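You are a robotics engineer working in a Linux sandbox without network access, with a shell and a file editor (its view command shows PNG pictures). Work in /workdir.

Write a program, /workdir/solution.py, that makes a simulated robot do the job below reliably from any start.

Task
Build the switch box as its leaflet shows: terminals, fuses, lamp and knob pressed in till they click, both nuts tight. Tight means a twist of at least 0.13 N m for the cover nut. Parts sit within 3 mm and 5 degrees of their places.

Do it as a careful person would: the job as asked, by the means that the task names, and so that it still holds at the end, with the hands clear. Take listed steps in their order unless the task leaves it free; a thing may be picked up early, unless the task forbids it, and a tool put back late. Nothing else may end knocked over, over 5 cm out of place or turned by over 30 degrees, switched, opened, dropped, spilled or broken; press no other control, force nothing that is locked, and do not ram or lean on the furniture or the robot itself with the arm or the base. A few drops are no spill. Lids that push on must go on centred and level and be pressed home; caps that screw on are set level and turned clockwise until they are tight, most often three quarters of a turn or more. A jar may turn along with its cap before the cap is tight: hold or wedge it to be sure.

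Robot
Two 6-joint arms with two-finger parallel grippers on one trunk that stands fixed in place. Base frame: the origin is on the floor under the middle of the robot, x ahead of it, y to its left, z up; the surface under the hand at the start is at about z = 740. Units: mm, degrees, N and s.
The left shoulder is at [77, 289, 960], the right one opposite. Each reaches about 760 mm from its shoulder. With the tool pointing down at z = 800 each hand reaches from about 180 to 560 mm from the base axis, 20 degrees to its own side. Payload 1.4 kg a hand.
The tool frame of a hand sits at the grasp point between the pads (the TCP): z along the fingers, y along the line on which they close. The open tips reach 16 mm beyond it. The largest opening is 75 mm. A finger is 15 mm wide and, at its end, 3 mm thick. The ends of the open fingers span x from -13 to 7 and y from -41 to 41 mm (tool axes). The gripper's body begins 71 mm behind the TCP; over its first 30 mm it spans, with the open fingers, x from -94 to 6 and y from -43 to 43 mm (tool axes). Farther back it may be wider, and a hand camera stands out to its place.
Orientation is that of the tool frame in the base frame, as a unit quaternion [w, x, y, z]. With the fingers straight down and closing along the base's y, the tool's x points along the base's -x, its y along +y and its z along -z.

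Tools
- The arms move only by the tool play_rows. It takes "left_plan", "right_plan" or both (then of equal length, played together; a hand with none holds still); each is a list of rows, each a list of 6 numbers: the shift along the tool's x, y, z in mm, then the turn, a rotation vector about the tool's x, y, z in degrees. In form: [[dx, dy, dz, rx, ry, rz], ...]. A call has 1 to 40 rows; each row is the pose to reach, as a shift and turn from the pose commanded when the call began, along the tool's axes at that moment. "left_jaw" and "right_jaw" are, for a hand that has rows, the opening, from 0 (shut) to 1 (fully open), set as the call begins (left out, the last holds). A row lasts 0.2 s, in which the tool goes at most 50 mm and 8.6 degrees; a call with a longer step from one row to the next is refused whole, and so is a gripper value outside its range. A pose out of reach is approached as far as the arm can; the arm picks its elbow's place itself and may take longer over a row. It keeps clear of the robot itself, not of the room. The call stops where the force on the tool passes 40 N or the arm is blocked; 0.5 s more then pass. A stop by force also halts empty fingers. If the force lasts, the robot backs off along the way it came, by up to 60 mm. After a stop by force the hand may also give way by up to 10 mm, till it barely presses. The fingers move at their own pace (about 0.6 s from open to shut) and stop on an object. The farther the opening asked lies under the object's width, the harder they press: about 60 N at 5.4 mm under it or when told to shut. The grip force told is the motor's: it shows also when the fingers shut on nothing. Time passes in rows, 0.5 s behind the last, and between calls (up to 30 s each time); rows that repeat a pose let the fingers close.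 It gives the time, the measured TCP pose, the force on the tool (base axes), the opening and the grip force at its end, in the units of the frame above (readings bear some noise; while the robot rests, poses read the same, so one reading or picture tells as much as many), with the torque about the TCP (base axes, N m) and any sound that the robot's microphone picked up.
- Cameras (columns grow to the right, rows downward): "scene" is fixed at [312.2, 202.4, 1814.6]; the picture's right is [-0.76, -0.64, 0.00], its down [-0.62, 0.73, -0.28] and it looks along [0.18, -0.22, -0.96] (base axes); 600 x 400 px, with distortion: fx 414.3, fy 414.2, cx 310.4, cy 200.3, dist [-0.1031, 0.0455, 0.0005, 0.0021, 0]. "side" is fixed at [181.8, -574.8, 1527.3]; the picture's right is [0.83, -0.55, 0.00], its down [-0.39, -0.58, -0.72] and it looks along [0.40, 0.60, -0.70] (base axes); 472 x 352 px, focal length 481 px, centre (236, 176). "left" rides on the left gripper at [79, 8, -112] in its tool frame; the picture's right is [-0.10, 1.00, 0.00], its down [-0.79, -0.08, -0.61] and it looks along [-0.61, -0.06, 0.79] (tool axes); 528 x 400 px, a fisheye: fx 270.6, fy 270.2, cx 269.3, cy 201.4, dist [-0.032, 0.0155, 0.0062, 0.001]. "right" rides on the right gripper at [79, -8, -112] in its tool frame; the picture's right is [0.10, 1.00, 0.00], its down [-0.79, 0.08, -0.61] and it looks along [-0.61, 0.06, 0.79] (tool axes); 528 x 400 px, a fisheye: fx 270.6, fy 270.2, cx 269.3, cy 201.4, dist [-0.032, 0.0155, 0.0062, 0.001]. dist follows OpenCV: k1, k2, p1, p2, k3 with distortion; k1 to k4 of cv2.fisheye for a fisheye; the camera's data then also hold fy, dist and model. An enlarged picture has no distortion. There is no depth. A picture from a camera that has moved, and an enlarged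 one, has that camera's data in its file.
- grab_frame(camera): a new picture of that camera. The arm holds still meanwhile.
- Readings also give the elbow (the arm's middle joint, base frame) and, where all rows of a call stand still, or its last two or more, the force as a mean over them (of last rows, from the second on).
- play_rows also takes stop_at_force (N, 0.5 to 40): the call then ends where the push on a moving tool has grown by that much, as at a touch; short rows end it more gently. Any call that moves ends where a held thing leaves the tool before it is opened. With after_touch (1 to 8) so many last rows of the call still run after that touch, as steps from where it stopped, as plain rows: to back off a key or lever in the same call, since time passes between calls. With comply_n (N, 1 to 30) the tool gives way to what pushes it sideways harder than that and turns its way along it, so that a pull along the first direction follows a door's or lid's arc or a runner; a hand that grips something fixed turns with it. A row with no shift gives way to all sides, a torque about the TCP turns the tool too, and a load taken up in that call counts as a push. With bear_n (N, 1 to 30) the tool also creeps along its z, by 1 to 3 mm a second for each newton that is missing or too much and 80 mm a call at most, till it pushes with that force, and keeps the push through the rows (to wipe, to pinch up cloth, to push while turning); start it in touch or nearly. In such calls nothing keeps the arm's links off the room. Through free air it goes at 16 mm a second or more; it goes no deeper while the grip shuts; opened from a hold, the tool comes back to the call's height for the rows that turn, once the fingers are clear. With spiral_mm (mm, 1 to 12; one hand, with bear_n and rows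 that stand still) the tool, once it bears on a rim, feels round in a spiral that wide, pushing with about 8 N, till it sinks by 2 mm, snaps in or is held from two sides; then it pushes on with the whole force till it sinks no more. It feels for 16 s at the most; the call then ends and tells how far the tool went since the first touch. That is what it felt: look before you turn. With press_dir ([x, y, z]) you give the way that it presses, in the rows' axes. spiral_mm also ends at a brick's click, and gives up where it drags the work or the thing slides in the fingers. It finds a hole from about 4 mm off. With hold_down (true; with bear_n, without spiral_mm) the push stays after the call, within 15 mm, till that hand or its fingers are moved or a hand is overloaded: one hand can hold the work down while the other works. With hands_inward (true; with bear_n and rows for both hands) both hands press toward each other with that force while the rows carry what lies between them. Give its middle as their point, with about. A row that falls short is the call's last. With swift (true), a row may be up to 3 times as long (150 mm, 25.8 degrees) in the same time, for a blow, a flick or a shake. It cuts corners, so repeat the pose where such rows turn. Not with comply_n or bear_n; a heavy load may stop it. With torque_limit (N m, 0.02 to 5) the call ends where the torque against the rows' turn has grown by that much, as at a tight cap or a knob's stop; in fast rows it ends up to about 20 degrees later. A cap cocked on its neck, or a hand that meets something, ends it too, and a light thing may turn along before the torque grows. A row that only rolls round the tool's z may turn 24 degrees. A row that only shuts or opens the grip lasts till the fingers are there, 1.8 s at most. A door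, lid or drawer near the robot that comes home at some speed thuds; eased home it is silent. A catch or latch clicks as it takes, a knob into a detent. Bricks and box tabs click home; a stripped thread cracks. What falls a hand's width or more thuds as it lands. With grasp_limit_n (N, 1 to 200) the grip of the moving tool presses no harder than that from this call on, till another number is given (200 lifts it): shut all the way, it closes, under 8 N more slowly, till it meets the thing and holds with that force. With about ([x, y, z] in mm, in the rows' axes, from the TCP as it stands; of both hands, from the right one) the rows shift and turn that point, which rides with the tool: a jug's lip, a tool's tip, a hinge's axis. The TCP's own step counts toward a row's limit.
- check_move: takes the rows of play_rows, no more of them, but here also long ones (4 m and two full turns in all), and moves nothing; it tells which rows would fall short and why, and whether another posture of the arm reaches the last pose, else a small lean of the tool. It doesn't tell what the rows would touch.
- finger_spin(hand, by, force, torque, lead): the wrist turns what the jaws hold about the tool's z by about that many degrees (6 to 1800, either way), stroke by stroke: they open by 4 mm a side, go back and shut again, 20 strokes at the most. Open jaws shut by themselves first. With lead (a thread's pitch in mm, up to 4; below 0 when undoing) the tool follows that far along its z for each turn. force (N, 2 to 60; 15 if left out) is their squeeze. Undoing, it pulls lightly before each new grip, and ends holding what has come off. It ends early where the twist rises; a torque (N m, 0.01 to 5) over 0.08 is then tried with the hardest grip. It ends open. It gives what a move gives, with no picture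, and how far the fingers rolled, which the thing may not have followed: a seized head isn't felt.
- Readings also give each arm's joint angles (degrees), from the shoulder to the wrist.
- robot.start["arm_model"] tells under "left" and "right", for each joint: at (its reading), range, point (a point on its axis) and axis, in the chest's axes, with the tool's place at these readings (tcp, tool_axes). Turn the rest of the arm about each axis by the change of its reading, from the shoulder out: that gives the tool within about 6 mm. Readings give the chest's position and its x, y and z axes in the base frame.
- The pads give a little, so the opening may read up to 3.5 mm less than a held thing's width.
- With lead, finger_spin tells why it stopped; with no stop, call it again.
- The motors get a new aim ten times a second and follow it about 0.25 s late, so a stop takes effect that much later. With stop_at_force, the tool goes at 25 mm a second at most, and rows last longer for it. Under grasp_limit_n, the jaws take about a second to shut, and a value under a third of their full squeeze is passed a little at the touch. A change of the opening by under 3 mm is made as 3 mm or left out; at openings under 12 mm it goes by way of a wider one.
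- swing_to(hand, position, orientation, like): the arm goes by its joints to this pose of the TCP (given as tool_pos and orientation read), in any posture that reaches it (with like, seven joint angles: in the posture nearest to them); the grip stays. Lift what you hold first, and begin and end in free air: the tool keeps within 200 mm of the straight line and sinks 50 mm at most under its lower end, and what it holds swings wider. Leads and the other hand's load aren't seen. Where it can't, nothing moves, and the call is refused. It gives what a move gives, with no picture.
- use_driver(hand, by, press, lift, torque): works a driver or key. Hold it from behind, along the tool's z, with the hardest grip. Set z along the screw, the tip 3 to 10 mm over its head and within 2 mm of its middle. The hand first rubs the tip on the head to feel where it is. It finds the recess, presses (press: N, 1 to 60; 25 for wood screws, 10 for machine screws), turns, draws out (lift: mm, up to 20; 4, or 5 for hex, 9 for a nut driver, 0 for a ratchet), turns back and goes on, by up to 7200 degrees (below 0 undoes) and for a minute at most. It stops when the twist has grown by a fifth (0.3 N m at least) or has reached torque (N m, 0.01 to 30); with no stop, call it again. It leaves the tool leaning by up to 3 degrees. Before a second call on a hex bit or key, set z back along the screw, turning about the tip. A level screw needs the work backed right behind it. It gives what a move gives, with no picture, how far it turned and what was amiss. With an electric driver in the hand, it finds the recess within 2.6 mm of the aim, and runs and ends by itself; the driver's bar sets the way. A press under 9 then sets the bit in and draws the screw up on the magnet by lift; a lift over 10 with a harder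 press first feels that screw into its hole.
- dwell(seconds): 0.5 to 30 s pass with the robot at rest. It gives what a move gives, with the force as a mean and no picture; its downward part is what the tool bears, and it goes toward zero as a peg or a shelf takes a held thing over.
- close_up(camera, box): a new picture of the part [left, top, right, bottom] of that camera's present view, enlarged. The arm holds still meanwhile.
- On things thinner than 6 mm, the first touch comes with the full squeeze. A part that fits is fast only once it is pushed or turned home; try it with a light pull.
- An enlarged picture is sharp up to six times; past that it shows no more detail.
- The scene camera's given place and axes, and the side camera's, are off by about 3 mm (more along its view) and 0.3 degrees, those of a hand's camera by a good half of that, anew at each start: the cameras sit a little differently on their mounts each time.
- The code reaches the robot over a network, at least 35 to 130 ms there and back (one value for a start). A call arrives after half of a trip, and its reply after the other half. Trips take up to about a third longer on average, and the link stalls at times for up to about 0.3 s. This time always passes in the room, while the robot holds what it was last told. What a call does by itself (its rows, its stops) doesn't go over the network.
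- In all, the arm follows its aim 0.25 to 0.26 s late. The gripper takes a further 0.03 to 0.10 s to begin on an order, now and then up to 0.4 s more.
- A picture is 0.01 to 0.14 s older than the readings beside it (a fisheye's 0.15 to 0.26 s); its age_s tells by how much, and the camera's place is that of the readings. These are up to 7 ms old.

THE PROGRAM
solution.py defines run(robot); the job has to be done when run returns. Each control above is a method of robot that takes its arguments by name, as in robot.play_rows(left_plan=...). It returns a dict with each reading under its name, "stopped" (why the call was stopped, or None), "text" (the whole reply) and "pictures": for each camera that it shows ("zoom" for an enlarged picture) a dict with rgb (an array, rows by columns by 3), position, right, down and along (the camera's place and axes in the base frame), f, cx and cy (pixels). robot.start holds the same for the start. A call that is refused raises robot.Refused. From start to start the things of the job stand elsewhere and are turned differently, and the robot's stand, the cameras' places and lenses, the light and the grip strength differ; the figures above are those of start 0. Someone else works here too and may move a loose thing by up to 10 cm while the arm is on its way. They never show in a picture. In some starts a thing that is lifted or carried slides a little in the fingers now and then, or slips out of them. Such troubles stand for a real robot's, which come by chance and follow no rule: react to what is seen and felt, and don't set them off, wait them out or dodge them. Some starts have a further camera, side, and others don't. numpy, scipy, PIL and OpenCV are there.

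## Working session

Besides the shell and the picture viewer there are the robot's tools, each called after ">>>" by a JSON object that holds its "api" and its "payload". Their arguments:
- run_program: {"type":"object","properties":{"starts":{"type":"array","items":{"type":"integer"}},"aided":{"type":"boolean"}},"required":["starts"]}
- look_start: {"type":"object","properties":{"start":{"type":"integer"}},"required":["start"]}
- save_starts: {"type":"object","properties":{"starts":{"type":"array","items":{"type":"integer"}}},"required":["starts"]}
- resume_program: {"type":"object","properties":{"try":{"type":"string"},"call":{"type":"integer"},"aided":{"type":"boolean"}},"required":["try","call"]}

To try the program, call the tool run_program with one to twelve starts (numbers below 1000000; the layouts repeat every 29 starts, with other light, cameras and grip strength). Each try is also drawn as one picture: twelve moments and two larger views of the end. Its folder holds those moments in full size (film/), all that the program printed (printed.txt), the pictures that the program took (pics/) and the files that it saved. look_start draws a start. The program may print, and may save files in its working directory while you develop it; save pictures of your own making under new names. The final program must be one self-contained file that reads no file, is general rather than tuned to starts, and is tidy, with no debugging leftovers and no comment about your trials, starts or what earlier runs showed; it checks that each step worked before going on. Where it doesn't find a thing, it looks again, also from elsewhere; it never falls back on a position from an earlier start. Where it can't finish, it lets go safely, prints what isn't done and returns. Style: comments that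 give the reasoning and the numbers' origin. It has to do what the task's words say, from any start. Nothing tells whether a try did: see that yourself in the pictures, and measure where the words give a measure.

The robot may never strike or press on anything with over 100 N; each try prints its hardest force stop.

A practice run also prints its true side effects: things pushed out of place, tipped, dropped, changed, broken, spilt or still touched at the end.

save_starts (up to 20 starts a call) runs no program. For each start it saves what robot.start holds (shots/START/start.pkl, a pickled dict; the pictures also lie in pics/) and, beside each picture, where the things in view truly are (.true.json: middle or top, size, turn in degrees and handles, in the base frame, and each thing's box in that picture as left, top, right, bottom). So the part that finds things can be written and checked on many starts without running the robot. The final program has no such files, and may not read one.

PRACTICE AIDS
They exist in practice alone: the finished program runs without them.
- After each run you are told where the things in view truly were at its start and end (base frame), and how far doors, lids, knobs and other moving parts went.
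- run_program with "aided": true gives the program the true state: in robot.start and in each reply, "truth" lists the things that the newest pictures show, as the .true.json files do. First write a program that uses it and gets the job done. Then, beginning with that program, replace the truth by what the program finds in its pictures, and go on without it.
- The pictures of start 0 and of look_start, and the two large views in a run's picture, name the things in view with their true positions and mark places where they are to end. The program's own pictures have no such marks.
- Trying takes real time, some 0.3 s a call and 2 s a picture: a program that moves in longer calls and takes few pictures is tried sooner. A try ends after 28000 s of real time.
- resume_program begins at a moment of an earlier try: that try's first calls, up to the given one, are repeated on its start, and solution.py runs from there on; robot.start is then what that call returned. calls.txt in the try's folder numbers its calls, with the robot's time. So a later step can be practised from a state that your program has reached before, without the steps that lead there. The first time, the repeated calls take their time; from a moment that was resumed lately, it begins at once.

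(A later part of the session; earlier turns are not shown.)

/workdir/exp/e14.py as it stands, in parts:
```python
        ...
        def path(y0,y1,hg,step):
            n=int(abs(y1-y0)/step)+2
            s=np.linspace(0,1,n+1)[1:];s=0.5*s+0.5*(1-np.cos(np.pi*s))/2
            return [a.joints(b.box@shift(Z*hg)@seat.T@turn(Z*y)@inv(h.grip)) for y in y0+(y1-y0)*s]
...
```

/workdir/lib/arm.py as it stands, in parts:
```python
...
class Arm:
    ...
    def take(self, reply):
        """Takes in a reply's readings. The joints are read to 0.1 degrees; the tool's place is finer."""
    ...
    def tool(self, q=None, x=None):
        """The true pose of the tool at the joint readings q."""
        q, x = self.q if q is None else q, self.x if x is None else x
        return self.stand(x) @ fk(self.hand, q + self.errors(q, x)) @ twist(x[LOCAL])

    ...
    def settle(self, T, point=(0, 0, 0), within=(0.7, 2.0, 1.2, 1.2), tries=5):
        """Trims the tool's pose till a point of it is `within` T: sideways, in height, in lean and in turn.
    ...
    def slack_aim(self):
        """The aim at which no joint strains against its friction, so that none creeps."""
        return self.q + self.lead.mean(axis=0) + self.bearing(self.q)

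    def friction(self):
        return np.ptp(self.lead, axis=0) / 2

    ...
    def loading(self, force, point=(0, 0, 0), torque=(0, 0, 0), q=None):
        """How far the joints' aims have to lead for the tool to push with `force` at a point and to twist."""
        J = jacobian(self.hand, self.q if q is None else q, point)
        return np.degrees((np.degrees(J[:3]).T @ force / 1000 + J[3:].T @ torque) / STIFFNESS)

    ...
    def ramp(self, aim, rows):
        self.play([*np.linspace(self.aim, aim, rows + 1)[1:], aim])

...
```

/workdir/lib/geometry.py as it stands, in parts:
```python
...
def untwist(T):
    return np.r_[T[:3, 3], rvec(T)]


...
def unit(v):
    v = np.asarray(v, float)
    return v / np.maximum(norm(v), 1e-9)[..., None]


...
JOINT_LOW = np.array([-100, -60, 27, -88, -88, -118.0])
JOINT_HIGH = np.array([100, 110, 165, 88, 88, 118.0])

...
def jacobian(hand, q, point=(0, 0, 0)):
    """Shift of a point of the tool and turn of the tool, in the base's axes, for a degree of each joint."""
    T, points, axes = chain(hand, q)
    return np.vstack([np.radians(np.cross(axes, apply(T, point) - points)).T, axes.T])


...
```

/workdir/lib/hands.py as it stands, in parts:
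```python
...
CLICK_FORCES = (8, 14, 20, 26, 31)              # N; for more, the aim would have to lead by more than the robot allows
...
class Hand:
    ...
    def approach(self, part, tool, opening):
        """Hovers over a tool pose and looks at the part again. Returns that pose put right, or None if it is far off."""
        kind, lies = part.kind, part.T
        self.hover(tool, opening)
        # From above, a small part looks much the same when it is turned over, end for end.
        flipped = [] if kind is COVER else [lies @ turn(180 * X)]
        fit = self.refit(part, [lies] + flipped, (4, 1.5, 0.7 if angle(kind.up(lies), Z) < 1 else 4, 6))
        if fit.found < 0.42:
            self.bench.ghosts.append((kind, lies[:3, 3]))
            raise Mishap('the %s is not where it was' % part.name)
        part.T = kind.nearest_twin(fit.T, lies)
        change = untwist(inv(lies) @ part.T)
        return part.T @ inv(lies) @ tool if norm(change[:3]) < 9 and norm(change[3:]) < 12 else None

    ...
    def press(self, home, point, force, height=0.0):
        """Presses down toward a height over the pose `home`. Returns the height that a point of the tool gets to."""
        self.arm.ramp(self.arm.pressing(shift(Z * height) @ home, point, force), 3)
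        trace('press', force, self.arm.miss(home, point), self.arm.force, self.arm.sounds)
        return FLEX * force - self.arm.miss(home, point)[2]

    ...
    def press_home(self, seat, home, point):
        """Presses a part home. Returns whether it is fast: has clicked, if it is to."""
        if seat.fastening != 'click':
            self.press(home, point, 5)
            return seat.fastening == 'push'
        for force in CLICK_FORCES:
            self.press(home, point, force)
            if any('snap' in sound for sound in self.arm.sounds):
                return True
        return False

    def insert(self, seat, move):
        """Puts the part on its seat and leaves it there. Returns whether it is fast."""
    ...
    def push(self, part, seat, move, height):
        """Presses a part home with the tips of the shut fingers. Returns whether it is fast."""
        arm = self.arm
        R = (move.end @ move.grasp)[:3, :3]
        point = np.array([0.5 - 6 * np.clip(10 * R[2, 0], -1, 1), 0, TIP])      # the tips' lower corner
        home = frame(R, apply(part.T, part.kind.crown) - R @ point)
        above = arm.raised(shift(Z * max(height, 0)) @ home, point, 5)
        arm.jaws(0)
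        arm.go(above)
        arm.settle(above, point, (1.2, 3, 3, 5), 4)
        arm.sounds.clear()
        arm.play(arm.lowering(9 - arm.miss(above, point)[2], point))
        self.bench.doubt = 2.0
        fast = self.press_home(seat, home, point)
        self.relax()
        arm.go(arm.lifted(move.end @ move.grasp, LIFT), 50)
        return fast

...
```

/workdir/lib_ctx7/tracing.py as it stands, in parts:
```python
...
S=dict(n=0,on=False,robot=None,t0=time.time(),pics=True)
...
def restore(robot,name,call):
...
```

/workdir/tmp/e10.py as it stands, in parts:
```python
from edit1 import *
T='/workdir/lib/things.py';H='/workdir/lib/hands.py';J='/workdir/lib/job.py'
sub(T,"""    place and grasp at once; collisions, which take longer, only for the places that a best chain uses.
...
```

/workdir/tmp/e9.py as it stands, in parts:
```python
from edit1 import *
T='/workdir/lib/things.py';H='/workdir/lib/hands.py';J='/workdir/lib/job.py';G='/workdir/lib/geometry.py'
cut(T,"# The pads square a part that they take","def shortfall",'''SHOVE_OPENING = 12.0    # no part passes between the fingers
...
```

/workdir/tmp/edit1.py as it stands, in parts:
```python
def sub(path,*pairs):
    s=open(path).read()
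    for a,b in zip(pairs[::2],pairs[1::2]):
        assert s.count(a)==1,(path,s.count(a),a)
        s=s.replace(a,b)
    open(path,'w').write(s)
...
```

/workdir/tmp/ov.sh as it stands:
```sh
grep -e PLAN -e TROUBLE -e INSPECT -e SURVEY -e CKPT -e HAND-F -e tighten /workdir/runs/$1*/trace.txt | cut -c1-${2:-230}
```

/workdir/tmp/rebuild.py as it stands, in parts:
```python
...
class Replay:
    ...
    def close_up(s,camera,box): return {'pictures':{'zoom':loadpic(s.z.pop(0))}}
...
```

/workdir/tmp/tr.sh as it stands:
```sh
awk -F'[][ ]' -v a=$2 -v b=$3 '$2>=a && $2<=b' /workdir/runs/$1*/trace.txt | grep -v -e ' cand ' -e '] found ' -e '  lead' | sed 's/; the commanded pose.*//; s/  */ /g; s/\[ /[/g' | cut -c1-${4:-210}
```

>>> {"api": "resume_program", "payload": {"try": "030_start56", "call": 142, "aided": true}}

```text
start 56: the program ran to its end; ended at 338 s after 14 calls; force stops 0; side effects: sb blue is still touched; picture: runs/031_start56/film.png
truly, at the start (base frame, mm): cable grommet middle [335.0, 53.0, 746.0], turned 47.0 degrees; cable grommet middle [517.0, 290.0, 765.0], turned -14.0 degrees; cover panel middle [606.0, 295.0, 776.0], turned -90.0 degrees; grey terminal middle [645.0, -81.0, 759.0], turned 138.0 degrees; blue terminal middle [324.0, -150.0, 747.0], turned -128.0 degrees; green terminal middle [471.0, -142.0, 759.0], turned -159.0 degrees; fuse carrier middle [544.0, -76.0, 761.0], turned 89.0 degrees; cover nut middle [457.0, 353.0, 759.0], turned 106.0 degrees; fuse carrier middle [602.0, -169.0, 761.0], turned 34.0 degrees; cover nut middle [365.0, -80.0, 759.0], turned -105.0 degrees; pilot lamp middle [556.0, -225.0, 768.0], turned 90.0 degrees; fluted knob middle [415.0, -166.0, 760.0], turned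 5.0 degrees; switch box middle [521.0, 70.0, 781.0], turned -90.0 degrees; assembly board middle [521.0, 70.0, 752.0], turned -90.0 degrees; top tool cabinet drawer middle [-100.0, -667.0, 872.0], slid to 0.0 (shut 0.0, open 375.0)
truly, at the end (base frame, mm): cable grommet middle [335.0, 53.0, 746.0], turned 47.0 degrees; cable grommet middle [517.0, 290.0, 765.0], turned -14.0 degrees; cover panel middle [606.0, 295.0, 776.0], turned -90.0 degrees; grey terminal middle [645.0, -81.0, 759.0], turned 138.0 degrees; blue terminal middle [537.0, 103.0, 773.0], turned -90.0 degrees; green terminal middle [537.0, 86.0, 771.0], turned 90.0 degrees; fuse carrier middle [544.0, -76.0, 761.0], turned 88.0 degrees; cover nut middle [457.0, 353.0, 759.0], turned 106.0 degrees; fuse carrier middle [602.0, -169.0, 761.0], turned 33.0 degrees; cover nut middle [365.0, -80.0, 759.0], turned -105.0 degrees; pilot lamp middle [556.0, -225.0, 768.0], turned 90.0 degrees; fluted knob middle [415.0, -166.0, 760.0], turned 5.0 degrees; switch box middle [521.0, 70.0, 781.0], turned -90.0 degrees; assembly board middle [521.0, 70.0, 752.0], turned -90.0 degrees; switch box leaflet middle [829.0, 89.0, 873.0], turned -90.0 degrees; ear defenders middle [100.0, -800.0, 1001.0], turned 170.0 degrees
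truly, parts that move: top tool cabinet drawer slides from 0 (shut) to 375 (open) mm: 0 at the start, 0 to 0 on the way, 0 at the end
.0004], [0.0, 1.0, 0.0001], [-0.0004, -0.0001, 1.0]]
relaxed [ 3.6 -1.1  8.4] [-0.9  1.8  3.7] ['heard: snap'] None
pull 1 [ 0.6 -0.1  2. ] [ 0.8  0.2 -2.1] ['heard: snap'] None
pull 2 [1.  0.  2.9] [ 1.8 -0.5 -1.7] ['heard: snap'] None
pull 3 [ 1.  -0.   3.5] [ 0.4  0.5 -2.7] ['heard: snap'] None
[18.18, 21.4, 161, -38, 24.4, 28.9] [ 302. -169.  746.] right hand would fall short: row 1 (row 1: the arm would meet the robot's body; short by 276.0 mm and 67.0 degrees; another posture of the arm reaches the last pose)
[18.18, 21.4, 159, -38, 24.4, 28.9] [ 317. -164.  751.] right hand would fall short: row 1 (row 1: the arm would meet the robot's body; short by 274.0 mm and 66.0 degrees; another posture of the arm reaches the last pose)
[18, 21, 155, -32, 24, 29] [ 329. -162.  754.] right hand would fall short: row 1 (row 1: the arm would meet the robot's body; short by 265.0 mm and 64.0 degrees; another posture of the arm reaches the last pose)
[18, 21, 150, -25, 24, 29] [ 341. -158.  758.] right hand would fall short: row 1 (row 1: the arm would meet the robot's body; short by 249.0 mm and 59.0 degrees; another posture of the arm reaches the last pose)
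[40, 21, 155, -32, 24, 29] [258. -71. 754.] right hand would fall short: row 1 (row 1: the arm would meet the robot's body; short by 338.0 mm and 87.0 degrees; another posture of the arm reaches the last pose)
[40, 25, 145, -25, 24, 29] [287. -47. 754.] right hand would fall short: row 1 (row 1: the arm would meet the robot's body; short by 352.0 mm and 86.0 degrees; another posture of the arm reaches the last pose)
[60, 25, 140, -25, 0, 0] [247.  24. 766.] right hand would fall short: row 1 (row 1: the arm would meet the robot's body; short by 384.0 mm and 75.0 degrees; no clear posture reaches the last pose from here; it does with the tool turned by [-13.0, 7.0, 0.0] degrees about the base axes)
[60, 25, 130, -15, 0, 0] [265.  55. 790.] right hand would fall short: row 1 (row 1: the arm would meet the robot's body; short by 90.0 mm and 17.0 degrees; another posture of the arm reaches the last pose)
[0, 21, 160, -38, 0, 0] [ 340. -300.  742.] right hand would fall short: row 1 (row 1: the arm would meet the robot's body; short by 89.0 mm and 13.0 degrees; another posture of the arm reaches the last pose)
[0, 21, 160, 0, 0, 0] [ 182. -300.  721.] right hand would fall short: row 1 (row 1: the arm would meet the robot's body; short by 224.0 mm and 32.0 degrees; no clear posture reaches the last pose from here)
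```

```bash
cd /workdir && head -c 1200 runs/031*/printed.txt | grep -v -e joint -e elbow -e chest | head -20; cat > solution.py <<'E'
import sys;sys.path.insert(0,'/workdir/lib')
from job import *
import tracing
from tracing import *
def run(robot):
    j=restore(robot,'030_start56',74);r=S['robot'];arm=[a for a in j.hands if a.hand=='left'][0]
    arm.sounds.clear();arm.take(robot.start)
    arm.aim=np.array([-18.8,59.21,60.42,58.02,0.9,106.9])+[-0.15,9.22,5.61,3.71,6.42,0.06]
    foot=np.array([0,0,30.]);T0=arm.tool()
    def show(tag):
        p=r.close_up(camera='left',box=[150,100,400,350]);t=p['truth'];t=t if isinstance(t,list) else t['things']
        print(tag,(arm.tool()-T0)[:3,3].round(1),arm.force,arm.sounds,arm.reply['stopped'],[(x['centre'],x['foot_top_z'],x['yaw'],x['tilt']) for x in t if 'terminal' in x['name'] and x['centre'][2]>765]);arm.sounds.clear()
    show('26')
    arm.ramp(arm.slack_aim(),3);show('relaxed')
    T0=arm.tool();base=arm.slack_aim()
    for f in (2,4,6,9):
        arm.ramp(base+arm.loading(Z*f,foot)-np.eye(6)[1]*arm.friction(),2);show(f'pull {f}')
    for f in (0,4,8,14,20,26):
        arm.ramp(base+arm.loading(-Z*f,foot)+np.eye(6)[1]*arm.friction(),4);show(f'press {f}')
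E
```

```text
time_s: 332.6
left_tool_pos: [532.0, 97.6, 786.2]
left_orientation: [0.016, -0.695, 0.719, -0.015]
left_force: [3.5, -0.1, 26.5]
left_wrist_torque: [-0.03, 0.11, -0.05]
left_gripper_width: 39.0
left_gripper_force: 59.9
right_tool_pos: [197.4, -464.2, 1065.1]
right_orientation: [0.142, 0.418, 0.895, -0.067]
right_force: [-0.1, 0.0, 0.1]
right_wrist_torque: [-0.05, -0.03, 0.02]
right_gripper_width: 53.8
right_gripper_force: 0.0
relaxed [ 3.6 -1.1  8.4] [-0.9  1.8  3.7] ['heard: snap'] None
pull 1 [ 0.6 -0.1  2. ] [ 0.8  0.2 -2.1] ['heard: snap'] None
pull 2 [1.  0.  2.9] [ 1.8 -0.5 -1.7] ['heard: snap'] None
pull 3 [ 1.  -0.   3.5] [ 0.4  0.5 -2.7] ['heard: snap'] None
[18.18, 21.4, 161, -38, 24.4, 28.9] [ 302. -169.  746.] right hand would fall short: row 1 (row 1: the arm would meet the robot's body; short by 276.0 
```

>>> {"api": "resume_program", "payload": {"try": "030_start56", "call": 142, "aided": true}}

```text
start 56: the program ran to its end; ended at 349 s after 23 calls; force stops 0; side effects: sb blue is still touched; picture: runs/032_start56/film.png
truly, at the start (base frame, mm): cable grommet middle [335.0, 53.0, 746.0], turned 47.0 degrees; cable grommet middle [517.0, 290.0, 765.0], turned -14.0 degrees; cover panel middle [606.0, 295.0, 776.0], turned -90.0 degrees; grey terminal middle [645.0, -81.0, 759.0], turned 138.0 degrees; blue terminal middle [324.0, -150.0, 747.0], turned -128.0 degrees; green terminal middle [471.0, -142.0, 759.0], turned -159.0 degrees; fuse carrier middle [544.0, -76.0, 761.0], turned 89.0 degrees; cover nut middle [457.0, 353.0, 759.0], turned 106.0 degrees; fuse carrier middle [602.0, -169.0, 761.0], turned 34.0 degrees; cover nut middle [365.0, -80.0, 759.0], turned -105.0 degrees; pilot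 lamp middle [556.0, -225.0, 768.0], turned 90.0 degrees; fluted knob middle [415.0, -166.0, 760.0], turned 5.0 degrees; switch box middle [521.0, 70.0, 781.0], turned -90.0 degrees; assembly board middle [521.0, 70.0, 752.0], turned -90.0 degrees; top tool cabinet drawer middle [-100.0, -667.0, 872.0], slid to 0.0 (shut 0.0, open 375.0)
truly, at the end (base frame, mm): cable grommet middle [335.0, 53.0, 746.0], turned 47.0 degrees; cover panel middle [606.0, 295.0, 776.0], turned -90.0 degrees; grey terminal middle [645.0, -81.0, 759.0], turned 137.0 degrees; blue terminal middle [548.0, 100.0, 785.0], turned -89.0 degrees; green terminal middle [537.0, 84.0, 771.0], turned 90.0 degrees; fuse carrier middle [544.0, -76.0, 761.0], turned 86.0 degrees; fuse carrier middle [602.0, -169.0, 761.0], turned 35.0 degrees; cover nut middle [365.0, -80.0, 759.0], turned -105.0 degrees; pilot lamp middle [556.0, -225.0, 768.0], turned 90.0 degrees; fluted knob middle [415.0, -166.0, 760.0], turned 5.0 degrees; switch box middle [521.0, 68.0, 781.0], turned -90.0 degrees; assembly board middle [521.0, 70.0, 752.0], turned -90.0 degrees; switch box leaflet middle [829.0, 89.0, 873.0], turned -90.0 degrees; ear defenders middle [100.0, -800.0, 1001.0], turned 170.0 degrees; safety goggles middle [-100.0, -700.0, 997.0], turned -170.0 degrees; top tool cabinet drawer middle [-100.0, -667.0, 872.0], slid to 0.0 (shut 0.0, open 375.0)
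truly, parts that move: top tool cabinet drawer slides from 0 (shut) to 375 (open) mm: 0 at the start, 0 to 0 on the way, 0 at the end
26 [0. 0. 0.] [ 3.5 -0.1 26.5] [] None [([536.0, 103.0, 772.0], [758.0, 786.0], -90.0, 2), ([537.0, 86.0, 771.0], [757.0, 785.0], 90.0, 0)]
relaxed [ 3.6 -0.9  8.4] [-1.6  1.5  2.3] [] None [([537.0, 103.0, 772.0], [758.0, 787.0], -90.0, 2), ([537.0, 86.0, 771.0], [757.0, 785.0], 90.0, 0)]
pull 2 [ 0.7 -0.1  2.5] [-0.2  0.4 -0.8] [] None [([537.0, 103.0, 772.0], [758.0, 787.0], -90.0, 1), ([537.0, 86.0, 771.0], [757.0, 785.0], 90.0, 0)]
pull 4 [ 2.2 -0.8  6.1] [ 0.9 -0.3 -3.1] [] None [([538.0, 102.0, 776.0], [762.0, 790.0], -90.0, 1), ([537.0, 86.0, 771.0], [757.0, 785.0], 90.0, 0)]
pull 6 [ 7.9 -3.  17.1] [ 0.6  0.2 -2.1] [] None [([545.0, 100.0, 787.0], [772.0, 801.0], -90.0, 2), ([537.0, 86.0, 771.0], [757.0, 785.0], 90.0, 0)]
pull 9 [14.6 -4.6 25.3] [-1.  1. -3.] [] None [([551.0, 98.0, 795.0], [780.0, 809.0], -90.0, 3), ([537.0, 84.0, 771.0], [757.0, 785.0], 90.0, 0)]
press 0 [11.6 -3.1 14.7] [0.8 0.3 4.9] [] None [([548.0, 99.0, 786.0], [771.0, 800.0], -90.0, 2), ([537.0, 84.0, 771.0], [757.0, 785.0], 90.0, 0)]
press 4 [10.8 -2.9 13.2] [1.2 0.1 8.7] [] None [([548.0, 99.0, 786.0], [771.0, 800.0], -90.0, 2), ([537.0, 84.0, 771.0], [757.0, 785.0], 90.0, 0)]
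press 8 [ 9.9 -2.9 11.4] [ 1.2  0.1 11.9] [] None [([548.0, 99.0, 786.0], [771.0, 800.0], -90.0, 2), ([537.0, 84.0, 771.0], [757.0, 785.0], 90.0, 0)]
press 14 [ 9.3 -2.8  9.6] [-0.5  0.6 18.4] [] None [([548.0, 99.0, 785.0], [771.0, 800.0], -89.0, 2), ([537.0, 84.0, 771.0], [757.0, 785.0], 90.0, 0)]
press 20 [ 7.5 -2.2  5.9] [ 3.8 -0.3 23.9] [] None [([548.0, 99.0, 785.0], [771.0, 800.0], -89.0, 2), ([537.0, 84.0, 771.0], [757.0, 785.0], 90.0, 0)]
press 26 [ 5.2 -1.7 -0.5] [ 5.5 -1.5 28.2] [] None [([548.0, 100.0, 785.0], [771.0, 800.0], -89.0, 2), ([537.0, 84.0, 771.0], [757.0, 785.0], 90.0, 0)]
```

```bash
cd /workdir && grep -h -e '   truth' -e INSPECT runs/027*/trace.txt runs/030*/trace.txt | cut -c1-170 | head -24; ls runs/027*/ ; tmp/tr.sh 027 347 352 150 | grep -e press -e landed;  tmp/tr.sh 027 377 383 150 | grep -e press -e landed
```

```text
[80 198s] INSPECT green terminal [-0.06 -0.16  0.45  0.22  0.13  0.15] 0.85 
[80 198s]    truth [([537.0, -14.0, 771.0], [757.0, 785.0], -90.0, 0), ([521.0, -30.0, 781.0], [752.0, 810.0], -90.0, 0)] 
[131 341s] INSPECT blue terminal [ 0.04 -0.09  0.47  1.91 -0.21 -0.29] 0.80 
[131 341s]    truth [([537.0, 3.0, 771.0], [757.0, 785.0], 89.0, 0), ([521.0, -30.0, 781.0], [752.0, 810.0], -90.0, 0)] 
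[375 1046s] INSPECT grey terminal [ 0.01  0.03  1.66 -0.87  0.35  1.44] 0.64 
[375 1046s]    truth [([536.0, 21.0, 772.0], [758.0, 786.0], -88.0, 0), ([521.0, -30.0, 781.0], [752.0, 810.0], -90.0, 0)] 
[386 1071s] INSPECT grey terminal [-0.06  0.04  0.41 -0.91  0.12  1.95] 0.66 
[386 1071s]    truth [([536.0, 20.0, 771.0], [757.0, 785.0], -88.0, 0), ([521.0, -30.0, 781.0], [752.0, 810.0], -90.0, 0)] 
[431 1188s] INSPECT fuse carrier [ 0.34 -0.03  0.08 -0.22 -0.22 -0.82] 0.84 
[431 1188s]    truth [([536.0, -45.0, 774.0], [760.0, 789.0], -90.0, 1), ([521.0, -29.0, 781.0], [752.0, 810.0], -90.0, 0)] 
[551 1497s] INSPECT fuse carrier [-0.05 -0.   -0.21  0.38 -0.44  0.08] 0.58 
[551 1497s]    truth [([536.0, -75.0, 775.0], [760.0, 789.0], -90.0, 2), ([536.0, -45.0, 774.0], [760.0, 789.0], -90.0, 1), ([521.0, -29.0, 781.0], [752.0, 810.0], -90.0,
[574 1546s] INSPECT cable grommet [-0.1  -0.09 -0.76  0.07  0.03  0.09] 0.90 
[574 1546s]    truth [([490.0, 61.0, 781.0], [768.0, 793.0], -90.0, 0), ([521.0, -29.0, 781.0], [752.0, 810.0], -90.0, 0)] 
[612 1623s] INSPECT cable grommet [-0.05 -0.24 -0.13  0.24  0.1   0.02] 0.84 
[612 1623s]    truth [([491.0, -119.0, 781.0], [768.0, 793.0], -90.0, 0), ([490.0, 61.0, 781.0], [768.0, 793.0], -90.0, 0), ([521.0, -29.0, 781.0], [752.0, 810.0], -90.0,
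[639 1680s] INSPECT cover panel [-0.47 -0.59 -0.98 -0.23  0.16 -0.46] 0.93 
[639 1680s]    truth [([520.0, -30.0, 806.0], [794.0, 818.0], -90.0, 0), ([521.0, -29.0, 781.0], [752.0, 810.0], -90.0, 0)] 
[663 1740s] INSPECT cover nut [ 0.29  0.14  6.07  0.14  0.11 -0.  ] 0.50 
[663 1740s]    truth [([520.0, 47.0, 809.0], [802.0, 817.0], 20.0, 0), ([520.0, -29.0, 781.0], [752.0, 810.0], -89.0, 0)] 
[727 2119s] INSPECT cover nut [0.21 0.17 0.43 0.09 0.38 0.  ] 0.53 
[727 2119s]    truth [([521.0, 47.0, 803.0], [796.0, 811.0], 12.0, 0), ([521.0, -29.0, 781.0], [752.0, 810.0], -90.0, 0)] 
[760 2191s] INSPECT cover nut [0.36 0.09 7.61 0.24 0.21 0.01] 0.58 
[760 2191s]    truth [([521.0, 46.0, 803.0], [796.0, 811.0], 12.0, 0), ([521.0, -106.0, 809.0], [802.0, 817.0], 44.0, 0), ([521.0, -30.0, 781.0], [752.0, 810.0], -90.0, 0
calls.txt
ckpt
dbg
film
film.png
pics
printed.txt
solution.py
trace.txt
[348 977s] landed [0. 0. 0.] [1.29 -0.72 -4.73 0.97 -0.29 -0.11] [-3.2 1.6 2.7] [-23.29 60.5 60.81 39.41 -36.5 -59.5 ] 
[349 981s] press 8 [1.53 -2.06 0.84 0.42 -0.69 -0.16] [-4.4 2.4 9.1] [] 
[350 984s] press 14 [3.1 -2.32 2.65 0.17 -0.97 -0.06] [-2.6 1.4 16.1] [] 
[351 987s] press 20 [4.69 -3.12 4.98 -0.02 -1.33 -0.07] [-0.9 0.5 21.9] [] 
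[379 1054s] press 8 [0.57 -1.49 1.02 -0.35 -0.14 -0.04] [-2.7 1.8 9.9] [] 
[380 1057s] press 14 [1.55 -2.19 3.05 -0.56 -0.46 -0.07] [-3. 2.3 16.9] [] 
[381 1060s] press 20 [3.6 -3.35 5.77 -0.87 -0.98 -0.13] [-1.2 1.7 22. ] [] 
[382 1063s] press 26 [5.98 -4.05 10.98 -0.97 -1.5 -0.06] [1.4 -0.4 27.6] ['heard: snap'] 
```

```bash
cd /workdir && tmp/tr.sh 027 351 352 170 | grep play; cat > solution.py <<'E'
import sys;sys.path.insert(0,'/workdir/lib')
from job import *
import tracing
from tracing import *
def run(robot):
    j=restore(robot,'030_start56',74);r=S['robot'];arm=[a for a in j.hands if a.hand=='left'][0]
    arm.sounds.clear();arm.take(robot.start)
    arm.aim=np.array([-18.41,57.3,62.22,56.82,-0.6,105.9])+[-0.07,9.46,5.19,4.43,6.69,0.27]
    foot=np.array([0,0,16.]);T0=arm.tool()
    def show(tag):
        p=r.close_up(camera='left',box=[200,130,330,260]);t=p['truth'];t=t if isinstance(t,list) else t['things']
        print(tag,(arm.tool()-T0)[:3,3].round(1),arm.force,arm.sounds,arm.reply['stopped'],[(x['centre'],x['foot_top_z'],x['yaw'],x['tilt'],x.get('box')) for x in t if 'terminal' in x['name'] and x['centre'][2]>765]);arm.sounds.clear()
    show('26')
    A=fk('left',arm.aim);d=unit(jacobian('left',arm.aim)[:3]@arm.loading(-Z,foot));print('aim off',untwist(inv(fk('left',arm.q))@A),d)
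    for k in range(2):
        arm.take(r.play_rows(left_plan=[[0]*6]*10,bear_n=30,press_dir=(A[:3,:3].T@d).tolist(),hold_down=True));show('bear 30');print(arm.reply['text'][-400:] if k==0 else '')
    arm.take(r.dwell(seconds=2));show('dwell')
    arm.take(r.play_rows(left_plan=[[0]*6]*3));show('still')
E
```

```text
[351 987s] play l 4 [-23.53 61.8 60.1 40.3 -35.88 -59.8 ] [-0.3 8.6 3.91 5.51 8.25 0.03] [-0.9 0.5 21.9] 39.00 
[352 993s] play l 4 [-23.42 61.42 59.96 39.85 -36.1 -59.71] [-0.41 11.25 5.34 7.49 10.78 -0.14] [0.2 1. 6.8] 39.00 stopped in row 4 (left hand): the arm was blocked (hand
```

>>> {"api": "resume_program", "payload": {"try": "030_start56", "call": 169, "aided": true}}

```text
start 56: the program ran to its end; ended at 394 s after 9 calls; force stops 0; side effects: sb blue is still touched; picture: runs/033_start56/film.png
truly, at the start (base frame, mm): cable grommet middle [335.0, 53.0, 746.0], turned 47.0 degrees; cable grommet middle [517.0, 290.0, 765.0], turned -14.0 degrees; cover panel middle [606.0, 295.0, 776.0], turned -90.0 degrees; grey terminal middle [645.0, -81.0, 759.0], turned 138.0 degrees; blue terminal middle [324.0, -150.0, 747.0], turned -128.0 degrees; green terminal middle [471.0, -142.0, 759.0], turned -159.0 degrees; fuse carrier middle [544.0, -76.0, 761.0], turned 89.0 degrees; cover nut middle [457.0, 353.0, 759.0], turned 106.0 degrees; fuse carrier middle [602.0, -169.0, 761.0], turned 34.0 degrees; cover nut middle [365.0, -80.0, 759.0], turned -105.0 degrees; pilot lamp middle [556.0, -225.0, 768.0], turned 90.0 degrees; fluted knob middle [415.0, -166.0, 760.0], turned 5.0 degrees; switch box middle [521.0, 70.0, 781.0], turned -90.0 degrees; assembly board middle [521.0, 70.0, 752.0], turned -90.0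 degrees; top tool cabinet drawer middle [-100.0, -667.0, 872.0], slid to 0.0 (shut 0.0, open 375.0)
truly, at the end (base frame, mm): cable grommet middle [335.0, 53.0, 746.0], turned 47.0 degrees; cover panel middle [606.0, 295.0, 776.0], turned -90.0 degrees; grey terminal middle [645.0, -81.0, 759.0], turned 135.0 degrees; blue terminal middle [537.0, 103.0, 771.0], turned -90.0 degrees; green terminal middle [537.0, 86.0, 771.0], turned 90.0 degrees; fuse carrier middle [544.0, -76.0, 761.0], turned 76.0 degrees; fuse carrier middle [602.0, -169.0, 761.0], turned 30.0 degrees; cover nut middle [365.0, -80.0, 759.0], turned -105.0 degrees; pilot lamp middle [556.0, -225.0, 768.0], turned 90.0 degrees; fluted knob middle [415.0, -166.0, 760.0], turned 5.0 degrees; switch box middle [521.0, 70.0, 781.0], turned -90.0 degrees; assembly board middle [521.0, 70.0, 752.0], turned -90.0 degrees; switch box leaflet middle [829.0, 89.0, 873.0], turned -90.0 degrees; ear defenders middle [100.0, -800.0, 1001.0], turned 170.0 degrees; safety goggles middle [-100.0, -700.0, 997.0], turned -170.0 degrees; top tool cabinet drawer middle [-100.0, -667.0, 872.0], slid to 0.0 (shut 0.0, open 375.0)
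truly, parts that move: top tool cabinet drawer slides from 0 (shut) to 375 (open) mm: 0 at the start, 0 to 0 on the way, 0 at the end
26 [0. 0. 0.] [ 3.5 -0.2 26.5] [] None [([537.0, 103.0, 771.0], [757.0, 785.0], -90.0, 0, None), ([537.0, 86.0, 771.0], [757.0, 785.0], 90.0, 0, None)]
aim off [-44.45  82.35  91.46 -16.51 -11.65   0.71] [-0.67  0.38 -0.64]
bear 30 [1.  2.  4.6] [-5.1  2.7  2.6] [] stopped in row 8 (left hand): the arm was blocked (hand on something outside); the commanded pose is now the measured one [([537.0, 103.0, 771.0], [757.0, 785.0], -90.0, 0, None), ([537.0, 86.0, 771.0], [757.0, 785.0], 90.0, 0, None)]
ngles: [-50.1, -16.1, 0.0, 98.1, 79.9, 90.0, -0.1]
right_elbow: [26.0, -258.9, 1213.9]
left joints allow a turn about the tool's z of: [230.0, -10.0]
chest position: [-0.2, 0.0, 960.1]
chest axes: [[1.0, 0.0001, 0.0001], [-0.0001, 1.0, 0.0], [-0.0001, 0.0, 1.0]]
stops so far: 2
stopped in row 8 (left hand): the arm was blocked (hand on something outside); the commanded pose is now the measured one
bear 30 [0.5 0.5 3.1] [-1.7  2.9 21.5] [] None [([537.0, 103.0, 771.0], [757.0, 785.0], -90.0, 0, None), ([537.0, 86.0, 771.0], [757.0, 785.0], 90.0, 0, None)]

dwell [0.3 0.4 1.6] [-4.1  4.2 26.1] [] None [([537.0, 103.0, 771.0], [757.0, 785.0], -90.0, 0, None), ([537.0, 86.0, 771.0], [757.0, 785.0], 90.0, 0, None)]
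still [0.4 0.5 1.6] [-4.1  3.4 25.9] [] None [([537.0, 103.0, 771.0], [757.0, 785.0], -90.0, 0, None), ([537.0, 86.0, 771.0], [757.0, 785.0], 90.0, 0, None)]
```

```bash
cd /workdir && cat > tmp/e12.py <<'E'
from edit1 import *
H='/workdir/lib/hands.py';G='/workdir/lib/geometry.py';J='/workdir/lib/job.py'
sub(H,"""        for force in CLICK_FORCES:
            self.press(home, point, force)
            if any('snap' in sound for sound in self.arm.sounds):
                return True
        return False
""","""        try:
            for force in itertools.takewhile(lambda _: not self.clicked(), CLICK_FORCES):
                self.press(home, point, force)
        except Blocked:
            pass        # the robot ends the hardest push by itself, which may well have been enough
        return self.clicked()

    def clicked(self):
        return any('snap' in sound for sound in self.arm.sounds)
""",
"""        arm.settle(above, point, (1.2, 3, 3, 5), 4)
        arm.sounds.clear()
""","""        arm.settle(above, point, (1.2, 3, 3, 5), 4)
""",
"(4, 1.5, 0.7 if","(4, 2.5, 0.7 if")
sub(G,"JOINT_HIGH = np.array([100, 110, 165,","JOINT_HIGH = np.array([100, 110, 158,")
E
cd tmp && python3 e12.py && cp ../exp/dev.py ../solution.py && (python3 p2.py $(seq 0 14) > p2a.txt & python3 p2.py $(seq 15 28) > p2b.txt; wait; cat p2a.txt p2b.txt | cut -c1-200 | tr '\n' ';' | sed 's/ moves / /g; s/  */ /g')
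```

```text
0 17 12s;1 18 21s;2 19 17s;3 15 11s;4 17 14s;5 18 21s;6 16 13s;7 19 18s ; cable gr 0.6s l w13 d1.5 CD40>CD40 (5.4,0.1);8 19 16s ; blue ter 1.9s r w40 d1.5 CD45>BD45 (1.0,0.0)@-131,-69,14 | l w40 d1.5 CD40>CD40 (0.0,0.1) ; grey ter 1.8s r w40 d1.5 CD45>BD45 (1.1,0.0)@-131,-69,14 | l w40 d1.5 CD25>CD25 (0.0,0.4);9 20 23s ; the grey terminal had to be shoved into the open;10 21 21s ; cover nu 1.2s l w21 d7.0 BD0>BD0 (0.0,0.0)@-130,190,11 | l w21 d1.5 BD35>CD55 (0.0,0.5) stroke 96;11 17 16s;12 18 24s;13 19 25s ; the grey terminal had to be shoved into the open;14 19 18s;15 16 11s;16 17 26s ; the grey terminal had to be shoved into the open ; fuse car 0.7s r w42 d1.5 CD40>CD40 (1.0,0.0)@-130,-211,9 | r w42 d1.5 BD35>CD55 (0.0,0.8);17 23 22s;18 19 20s;19 18 13s;20 20 26s;21 18 20s;22 16 13s;23 18 20s;24 18 14s;25 21 23s;26 17 19s ; cover nu 1.2s r w21 d1.5 CD35>CD35 (0.0,0.5) stroke 96;27 22 25s ; the grey terminal had to be shoved into the open ; fuse car 1.5s r w18 d1.5 CD35>CD35 (1.1,0.0)@-70,-169,9 | r w42 d1.5 CD50>BD40 (0.0,0.1)@35,-234,16 | r w18 d1.5 CD30>CD30 (0.0,0.3);28 19 20s ; grey ter 1.6s r w40 d1.5 CD45>BD45 (1.0,0.0)@-131,-50,14 | l w40 d1.5 CD25>CD25 (0.0,0.4);
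```

>>> {"api": "run_program", "payload": {"starts": [85], "aided": true}}

```text
start 85: the program ran to its end; ended at 2562 s after 1666 calls; force stops 0; side effects: none; picture: runs/034_start85/film.png
truly, at the start (base frame, mm): cable grommet middle [335.0, 53.0, 746.0], turned 47.0 degrees; cable grommet middle [517.0, 290.0, 765.0], turned -14.0 degrees; cover panel middle [606.0, 295.0, 776.0], turned -90.0 degrees; grey terminal middle [645.0, -81.0, 759.0], turned 138.0 degrees; blue terminal middle [324.0, -150.0, 747.0], turned -128.0 degrees; green terminal middle [471.0, -142.0, 759.0], turned -159.0 degrees; fuse carrier middle [544.0, -76.0, 761.0], turned 89.0 degrees; cover nut middle [457.0, 353.0, 759.0], turned 106.0 degrees; fuse carrier middle [602.0, -168.0, 761.0], turned 34.0 degrees; cover nut middle [365.0, -80.0, 759.0], turned -105.0 degrees; pilot lamp middle [556.0, -225.0, 768.0], turned 90.0 degrees; fluted knob middle [415.0, -166.0, 760.0], turned 5.0 degrees; switch box middle [521.0, 70.0, 781.0], turned -90.0 degrees; assembly board middle [521.0, 70.0, 752.0], turned -90.0 degrees
truly, at the end (base frame, mm): cable grommet middle [491.0, -15.0, 781.0], turned -90.0 degrees; cable grommet middle [492.0, 166.0, 781.0], turned 90.0 degrees; cover panel middle [521.0, 76.0, 806.0], turned -90.0 degrees; grey terminal middle [538.0, 125.0, 771.0], turned 90.0 degrees; blue terminal middle [538.0, 108.0, 771.0], turned 90.0 degrees; green terminal middle [537.0, 91.0, 771.0], turned 90.0 degrees; fuse carrier middle [537.0, 59.0, 774.0], turned -90.0 degrees; cover nut middle [522.0, 152.0, 803.0], turned 171.0 degrees; fuse carrier middle [537.0, 29.0, 774.0], turned -90.0 degrees; cover nut middle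 [521.0, 0.0, 803.0], turned -177.0 degrees; pilot lamp middle [485.0, 36.0, 796.0], turned 124.0 degrees; fluted knob middle [486.0, 116.0, 804.0], turned 106.0 degrees; ear defenders middle [100.0, -800.0, 1001.0], turned 170.0 degrees; safety goggles middle [-100.0, -700.0, 997.0], turned -170.0 degrees; top tool cabinet drawer middle [-100.0, -667.0, 872.0], slid to 0.0 (shut 0.0, open 375.0); folded work shirt middle [489.0, 596.0, 769.0], turned -89.0 degrees
truly, parts that move: top tool cabinet drawer slides from 0 (shut) to 375 (open) mm: 0 at the start, 0 to 0 on the way, 0 at the end
grey terminal: the grey terminal had to be shoved into the open
cable grommet: the cable grommet is not where it was
cover nut: the cover nut does not go in
fluted knob: the fluted knob does not go in
fluted knob: the fluted knob does not go in
fluted knob: the fluted knob does not go in
fluted knob: the fluted knob does not go in
fluted knob: the fluted knob has slid too far in the fingers
fluted knob: the fluted knob does not go in
pilot lamp: the fingers meet something at the pilot lamp
The switch box is built.
```

```bash
cd /workdir; tmp/ov.sh 034 170 | grep -v SURVEY | sed 's/  */ /g' | cut -c1-175
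```

```text
[46 107s] CKPT 46 green terminal t= 83.90 
[46 109s] PLAN green terminal 2.56 ['r w40 d1.5 CD45>BD45 (0.2,0.0)@-129,-70,14', 'l w40 d10.0 CD25>CD25 (0.0,0.1)'] 
[86 231s] INSPECT green terminal [-0.01 -0.06 0.39 -0.4 -0.08 0.43] 0.79 
[86 231s] CKPT 86 blue terminal t= 166.80 
[86 238s] PLAN blue terminal 3.81 ['r w40 d4.0 CD0>CD0 (0.0,0.0)@-129,-70,7', 'r w40 d1.5 BD35>CD55 (0.0,0.0)@-129,50,14', 'l w40 d4.0 CD0>BD0 (0.0,0.2)'] 
[159 464s] INSPECT blue terminal [-0.02 -0.02 1.29 1.16 -0.27 0.82] 0.66 
[173 502s] INSPECT blue terminal [ 0.04 0.07 0.54 -1.11 -0.5 1.01] 0.70 
[173 502s] CKPT 173 grey terminal t= 336.30 
[173 503s] PLAN grey terminal inf [] 
[173 503s] PLAN shove grey terminal right [667.91 -57.56 774.47] [ 619.82 -105.64 774.47] [ 0.66 0.24 -0.71] [-0.63 0.69 -0.35] 
[180 532s] TROUBLE grey terminal the grey terminal had to be shoved into the open 
[197 570s] PLAN grey terminal 4.50 ['r w40 d1.5 CD40>CD40 (0.2,0.1)@-128,50,7', 'l w40 d1.5 BD35>CD55 (0.0,0.0)@-127,290,14', 'l w40 d1.5 CD25>CD25 (0.0,0.4)'] 
[256 743s] INSPECT grey terminal [-0.09 0.04 0.44 -0.57 -0.24 0.83] 0.51 
[256 743s] CKPT 256 fuse carrier t= 512.70 
[256 745s] PLAN fuse carrier 3.45 ['r w42 d4.0 CD25>CD25 (0.4,0.0)@-129,-70,9', 'r w42 d1.5 BD35>CD55 (0.0,0.7)'] 
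[329 961s] INSPECT fuse carrier [ 0.09 -0.43 -0.12 0.96 -0.44 -0.56] 0.83 
[329 961s] CKPT 329 fuse carrier t= 636.90 
[329 962s] PLAN fuse carrier 8.60 ['r w42 d1.5 CD50>BD40 (5.6,0.1)@35,-236,16', 'r w18 d1.5 CD35>CD35 (0.0,0.4)'] 
[377 1108s] INSPECT fuse carrier [-0. -0.06 -0.59 -0.73 -0.34 0.01] 0.70 
[377 1108s] CKPT 377 cable grommet t= 715.20 
[377 1108s] PLAN cable grommet 1.03 ['l w13 d10.0 CD15>CD15 (0.0,0.0)'] 
[381 1121s] TROUBLE cable grommet the cable grommet is not where it was 
[399 1154s] PLAN cable grommet 1.09 ['l w13 d10.0 CD30>CD30 (0.0,0.1)'] 
[431 1245s] INSPECT cable grommet [-0.15 0.19 -0.69 -0.31 0.05 0.1 ] 0.85 
[431 1245s] CKPT 431 cable grommet t= 803.00 
[431 1246s] PLAN cable grommet 2.41 ['l w28 d1.5 BD35>CD55 (0.1,0.0)@-129,-69,13', 'r w13 d10.0 CD20>CD20 (0.0,0.0)'] 
[471 1358s] INSPECT cable grommet [-0.01 -0.12 -0.2 0.09 0.13 0.59] 0.71 
[471 1358s] CKPT 471 cover panel t= 888.10 
[471 1358s] PLAN cover panel 1.07 ['l w60 d10.0 CD25>CD25 (0.0,0.1)'] 
[495 1417s] INSPECT cover panel [-0.83 0.02 -0.87 0.01 0.18 -0.07] 0.96 
[495 1417s] CKPT 495 cover nut t= 928.90 
[495 1418s] PLAN cover nut 1.10 ['l w21 d4.0 CD10>CD10 (0.0,0.0)'] 
[522 1499s] INSPECT cover nut [-0.22 0.13 5.86 0. -0.28 0. ] 0.56 
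[592 1849s] tighten stop stopped in row 29 (left hand): the torque grew by the amount asked; the commanded pose is now the measured one [ 0.08 -0.18 -0.09] [-0.6 0.8 2.
[599 1862s] INSPECT cover nut [-0.14 0.2 0.16 -0.06 -0.29 -0.01] 0.56 
[599 1862s] CKPT 599 cover nut t= 1134.80 
[599 1863s] PLAN cover nut 1.58 ['r w21 d1.5 CD35>CD35 (0.0,0.4)'] 
[688 2088s] TROUBLE cover nut the cover nut does not go in 
[712 2137s] PLAN cover nut 1.58 ['l w21 d1.5 CD35>CD35 (0.0,0.4)'] 
[739 2206s] INSPECT cover nut [-0.14 0.2 6.3 0.15 -0.15 -0. ] 0.50 
[795 2550s] tighten free [-0.11 0.03 0.06] [-3.1 2.5 12.2] 60.00 [ 3.09 -2.32 8.08 0.16 -1.55 107.66] [] 
[800 2590s] tighten free [-0.13 0.05 0.1 ] [-3.3 1.7 11.8] 60.10 [ 2.32 -3.39 7.59 0.07 -1.64 107.6 ] [] 
[805 2628s] tighten free [0.05 0.02 0.12] [-3.7 0.7 11.4] 59.80 [ 4.76 -0.24 7.66 0.49 -1.42 108.25] [] 
[810 2644s] INSPECT cover nut [-0.13 0.15 0.7 0.03 -0.18 -0. ] 0.52 
[823 2701s] tighten stop stopped in row 21 (left hand): the torque grew by the amount asked; the commanded pose is now the measured one [ 0.06 -0.19 -0.1 ] [-0.8 0.6 2.
[830 2712s] INSPECT cover nut [-0.09 0.16 0.26 -0.05 -0.18 -0. ] 0.53 
[830 2712s] CKPT 830 fluted knob t= 1530.80 
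[830 2714s] PLAN fluted knob 1.28 ['l w27 d1.5 CD30>CD30 (0.0,0.1)'] 
[932 2951s] TROUBLE fluted knob the fluted knob does not go in 
[956 2995s] PLAN fluted knob 1.34 ['r w27 d1.5 CD35>CD35 (0.0,0.1)'] 
[1054 3256s] TROUBLE fluted knob the fluted knob does not go in 
[1079 3301s] PLAN fluted knob 1.52 ['l w27 d1.5 CD45>CD45 (0.1,0.3)'] 
[1194 3547s] TROUBLE fluted knob the fluted knob does not go in 
[1218 3592s] PLAN fluted knob 1.63 ['r w27 d1.5 CD50>CD50 (0.1,0.4)'] 
[1340 3894s] TROUBLE fluted knob the fluted knob does not go in 
[1364 3940s] PLAN fluted knob 1.77 ['r w27 d1.5 BD40>BD40 (0.0,0.6)'] 
[1404 4042s] TROUBLE fluted knob the fluted knob has slid too far in the fingers 
[1427 4087s] PLAN fluted knob 1.94 ['r w27 d1.5 CD35>CD35 (0.0,0.1)'] 
[1515 4313s] TROUBLE fluted knob the fluted knob does not go in 
[1540 4359s] PLAN fluted knob 2.01 ['l w27 d1.5 CD30>CD30 (0.1,0.1)'] 
[1599 4507s] INSPECT fluted knob [ 0.14 0.03 -0.56 -0.01 -0.31 -0. ] 0.66 
[1599 4507s] CKPT 1599 pilot lamp t= 2468.50 
[1599 4507s] PLAN pilot lamp 1.21 ['r w18 d4.0 CD25>CD25 (0.0,0.1)'] 
[1607 4523s] TROUBLE pilot lamp the fingers meet something at the pilot lamp 
[1626 4543s] PLAN pilot lamp 1.31 ['r w18 d4.0 BD25>BD25 (0.0,0.2)'] 
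[1656 4606s] INSPECT pilot lamp [-0.57 0.25 2.12 -0.28 -0.81 0. ] 0.75 
[1665 4620s] INSPECT pilot lamp [-0.57 0.01 -0.44 -0.03 -0.34 0. ] 0.82 
```

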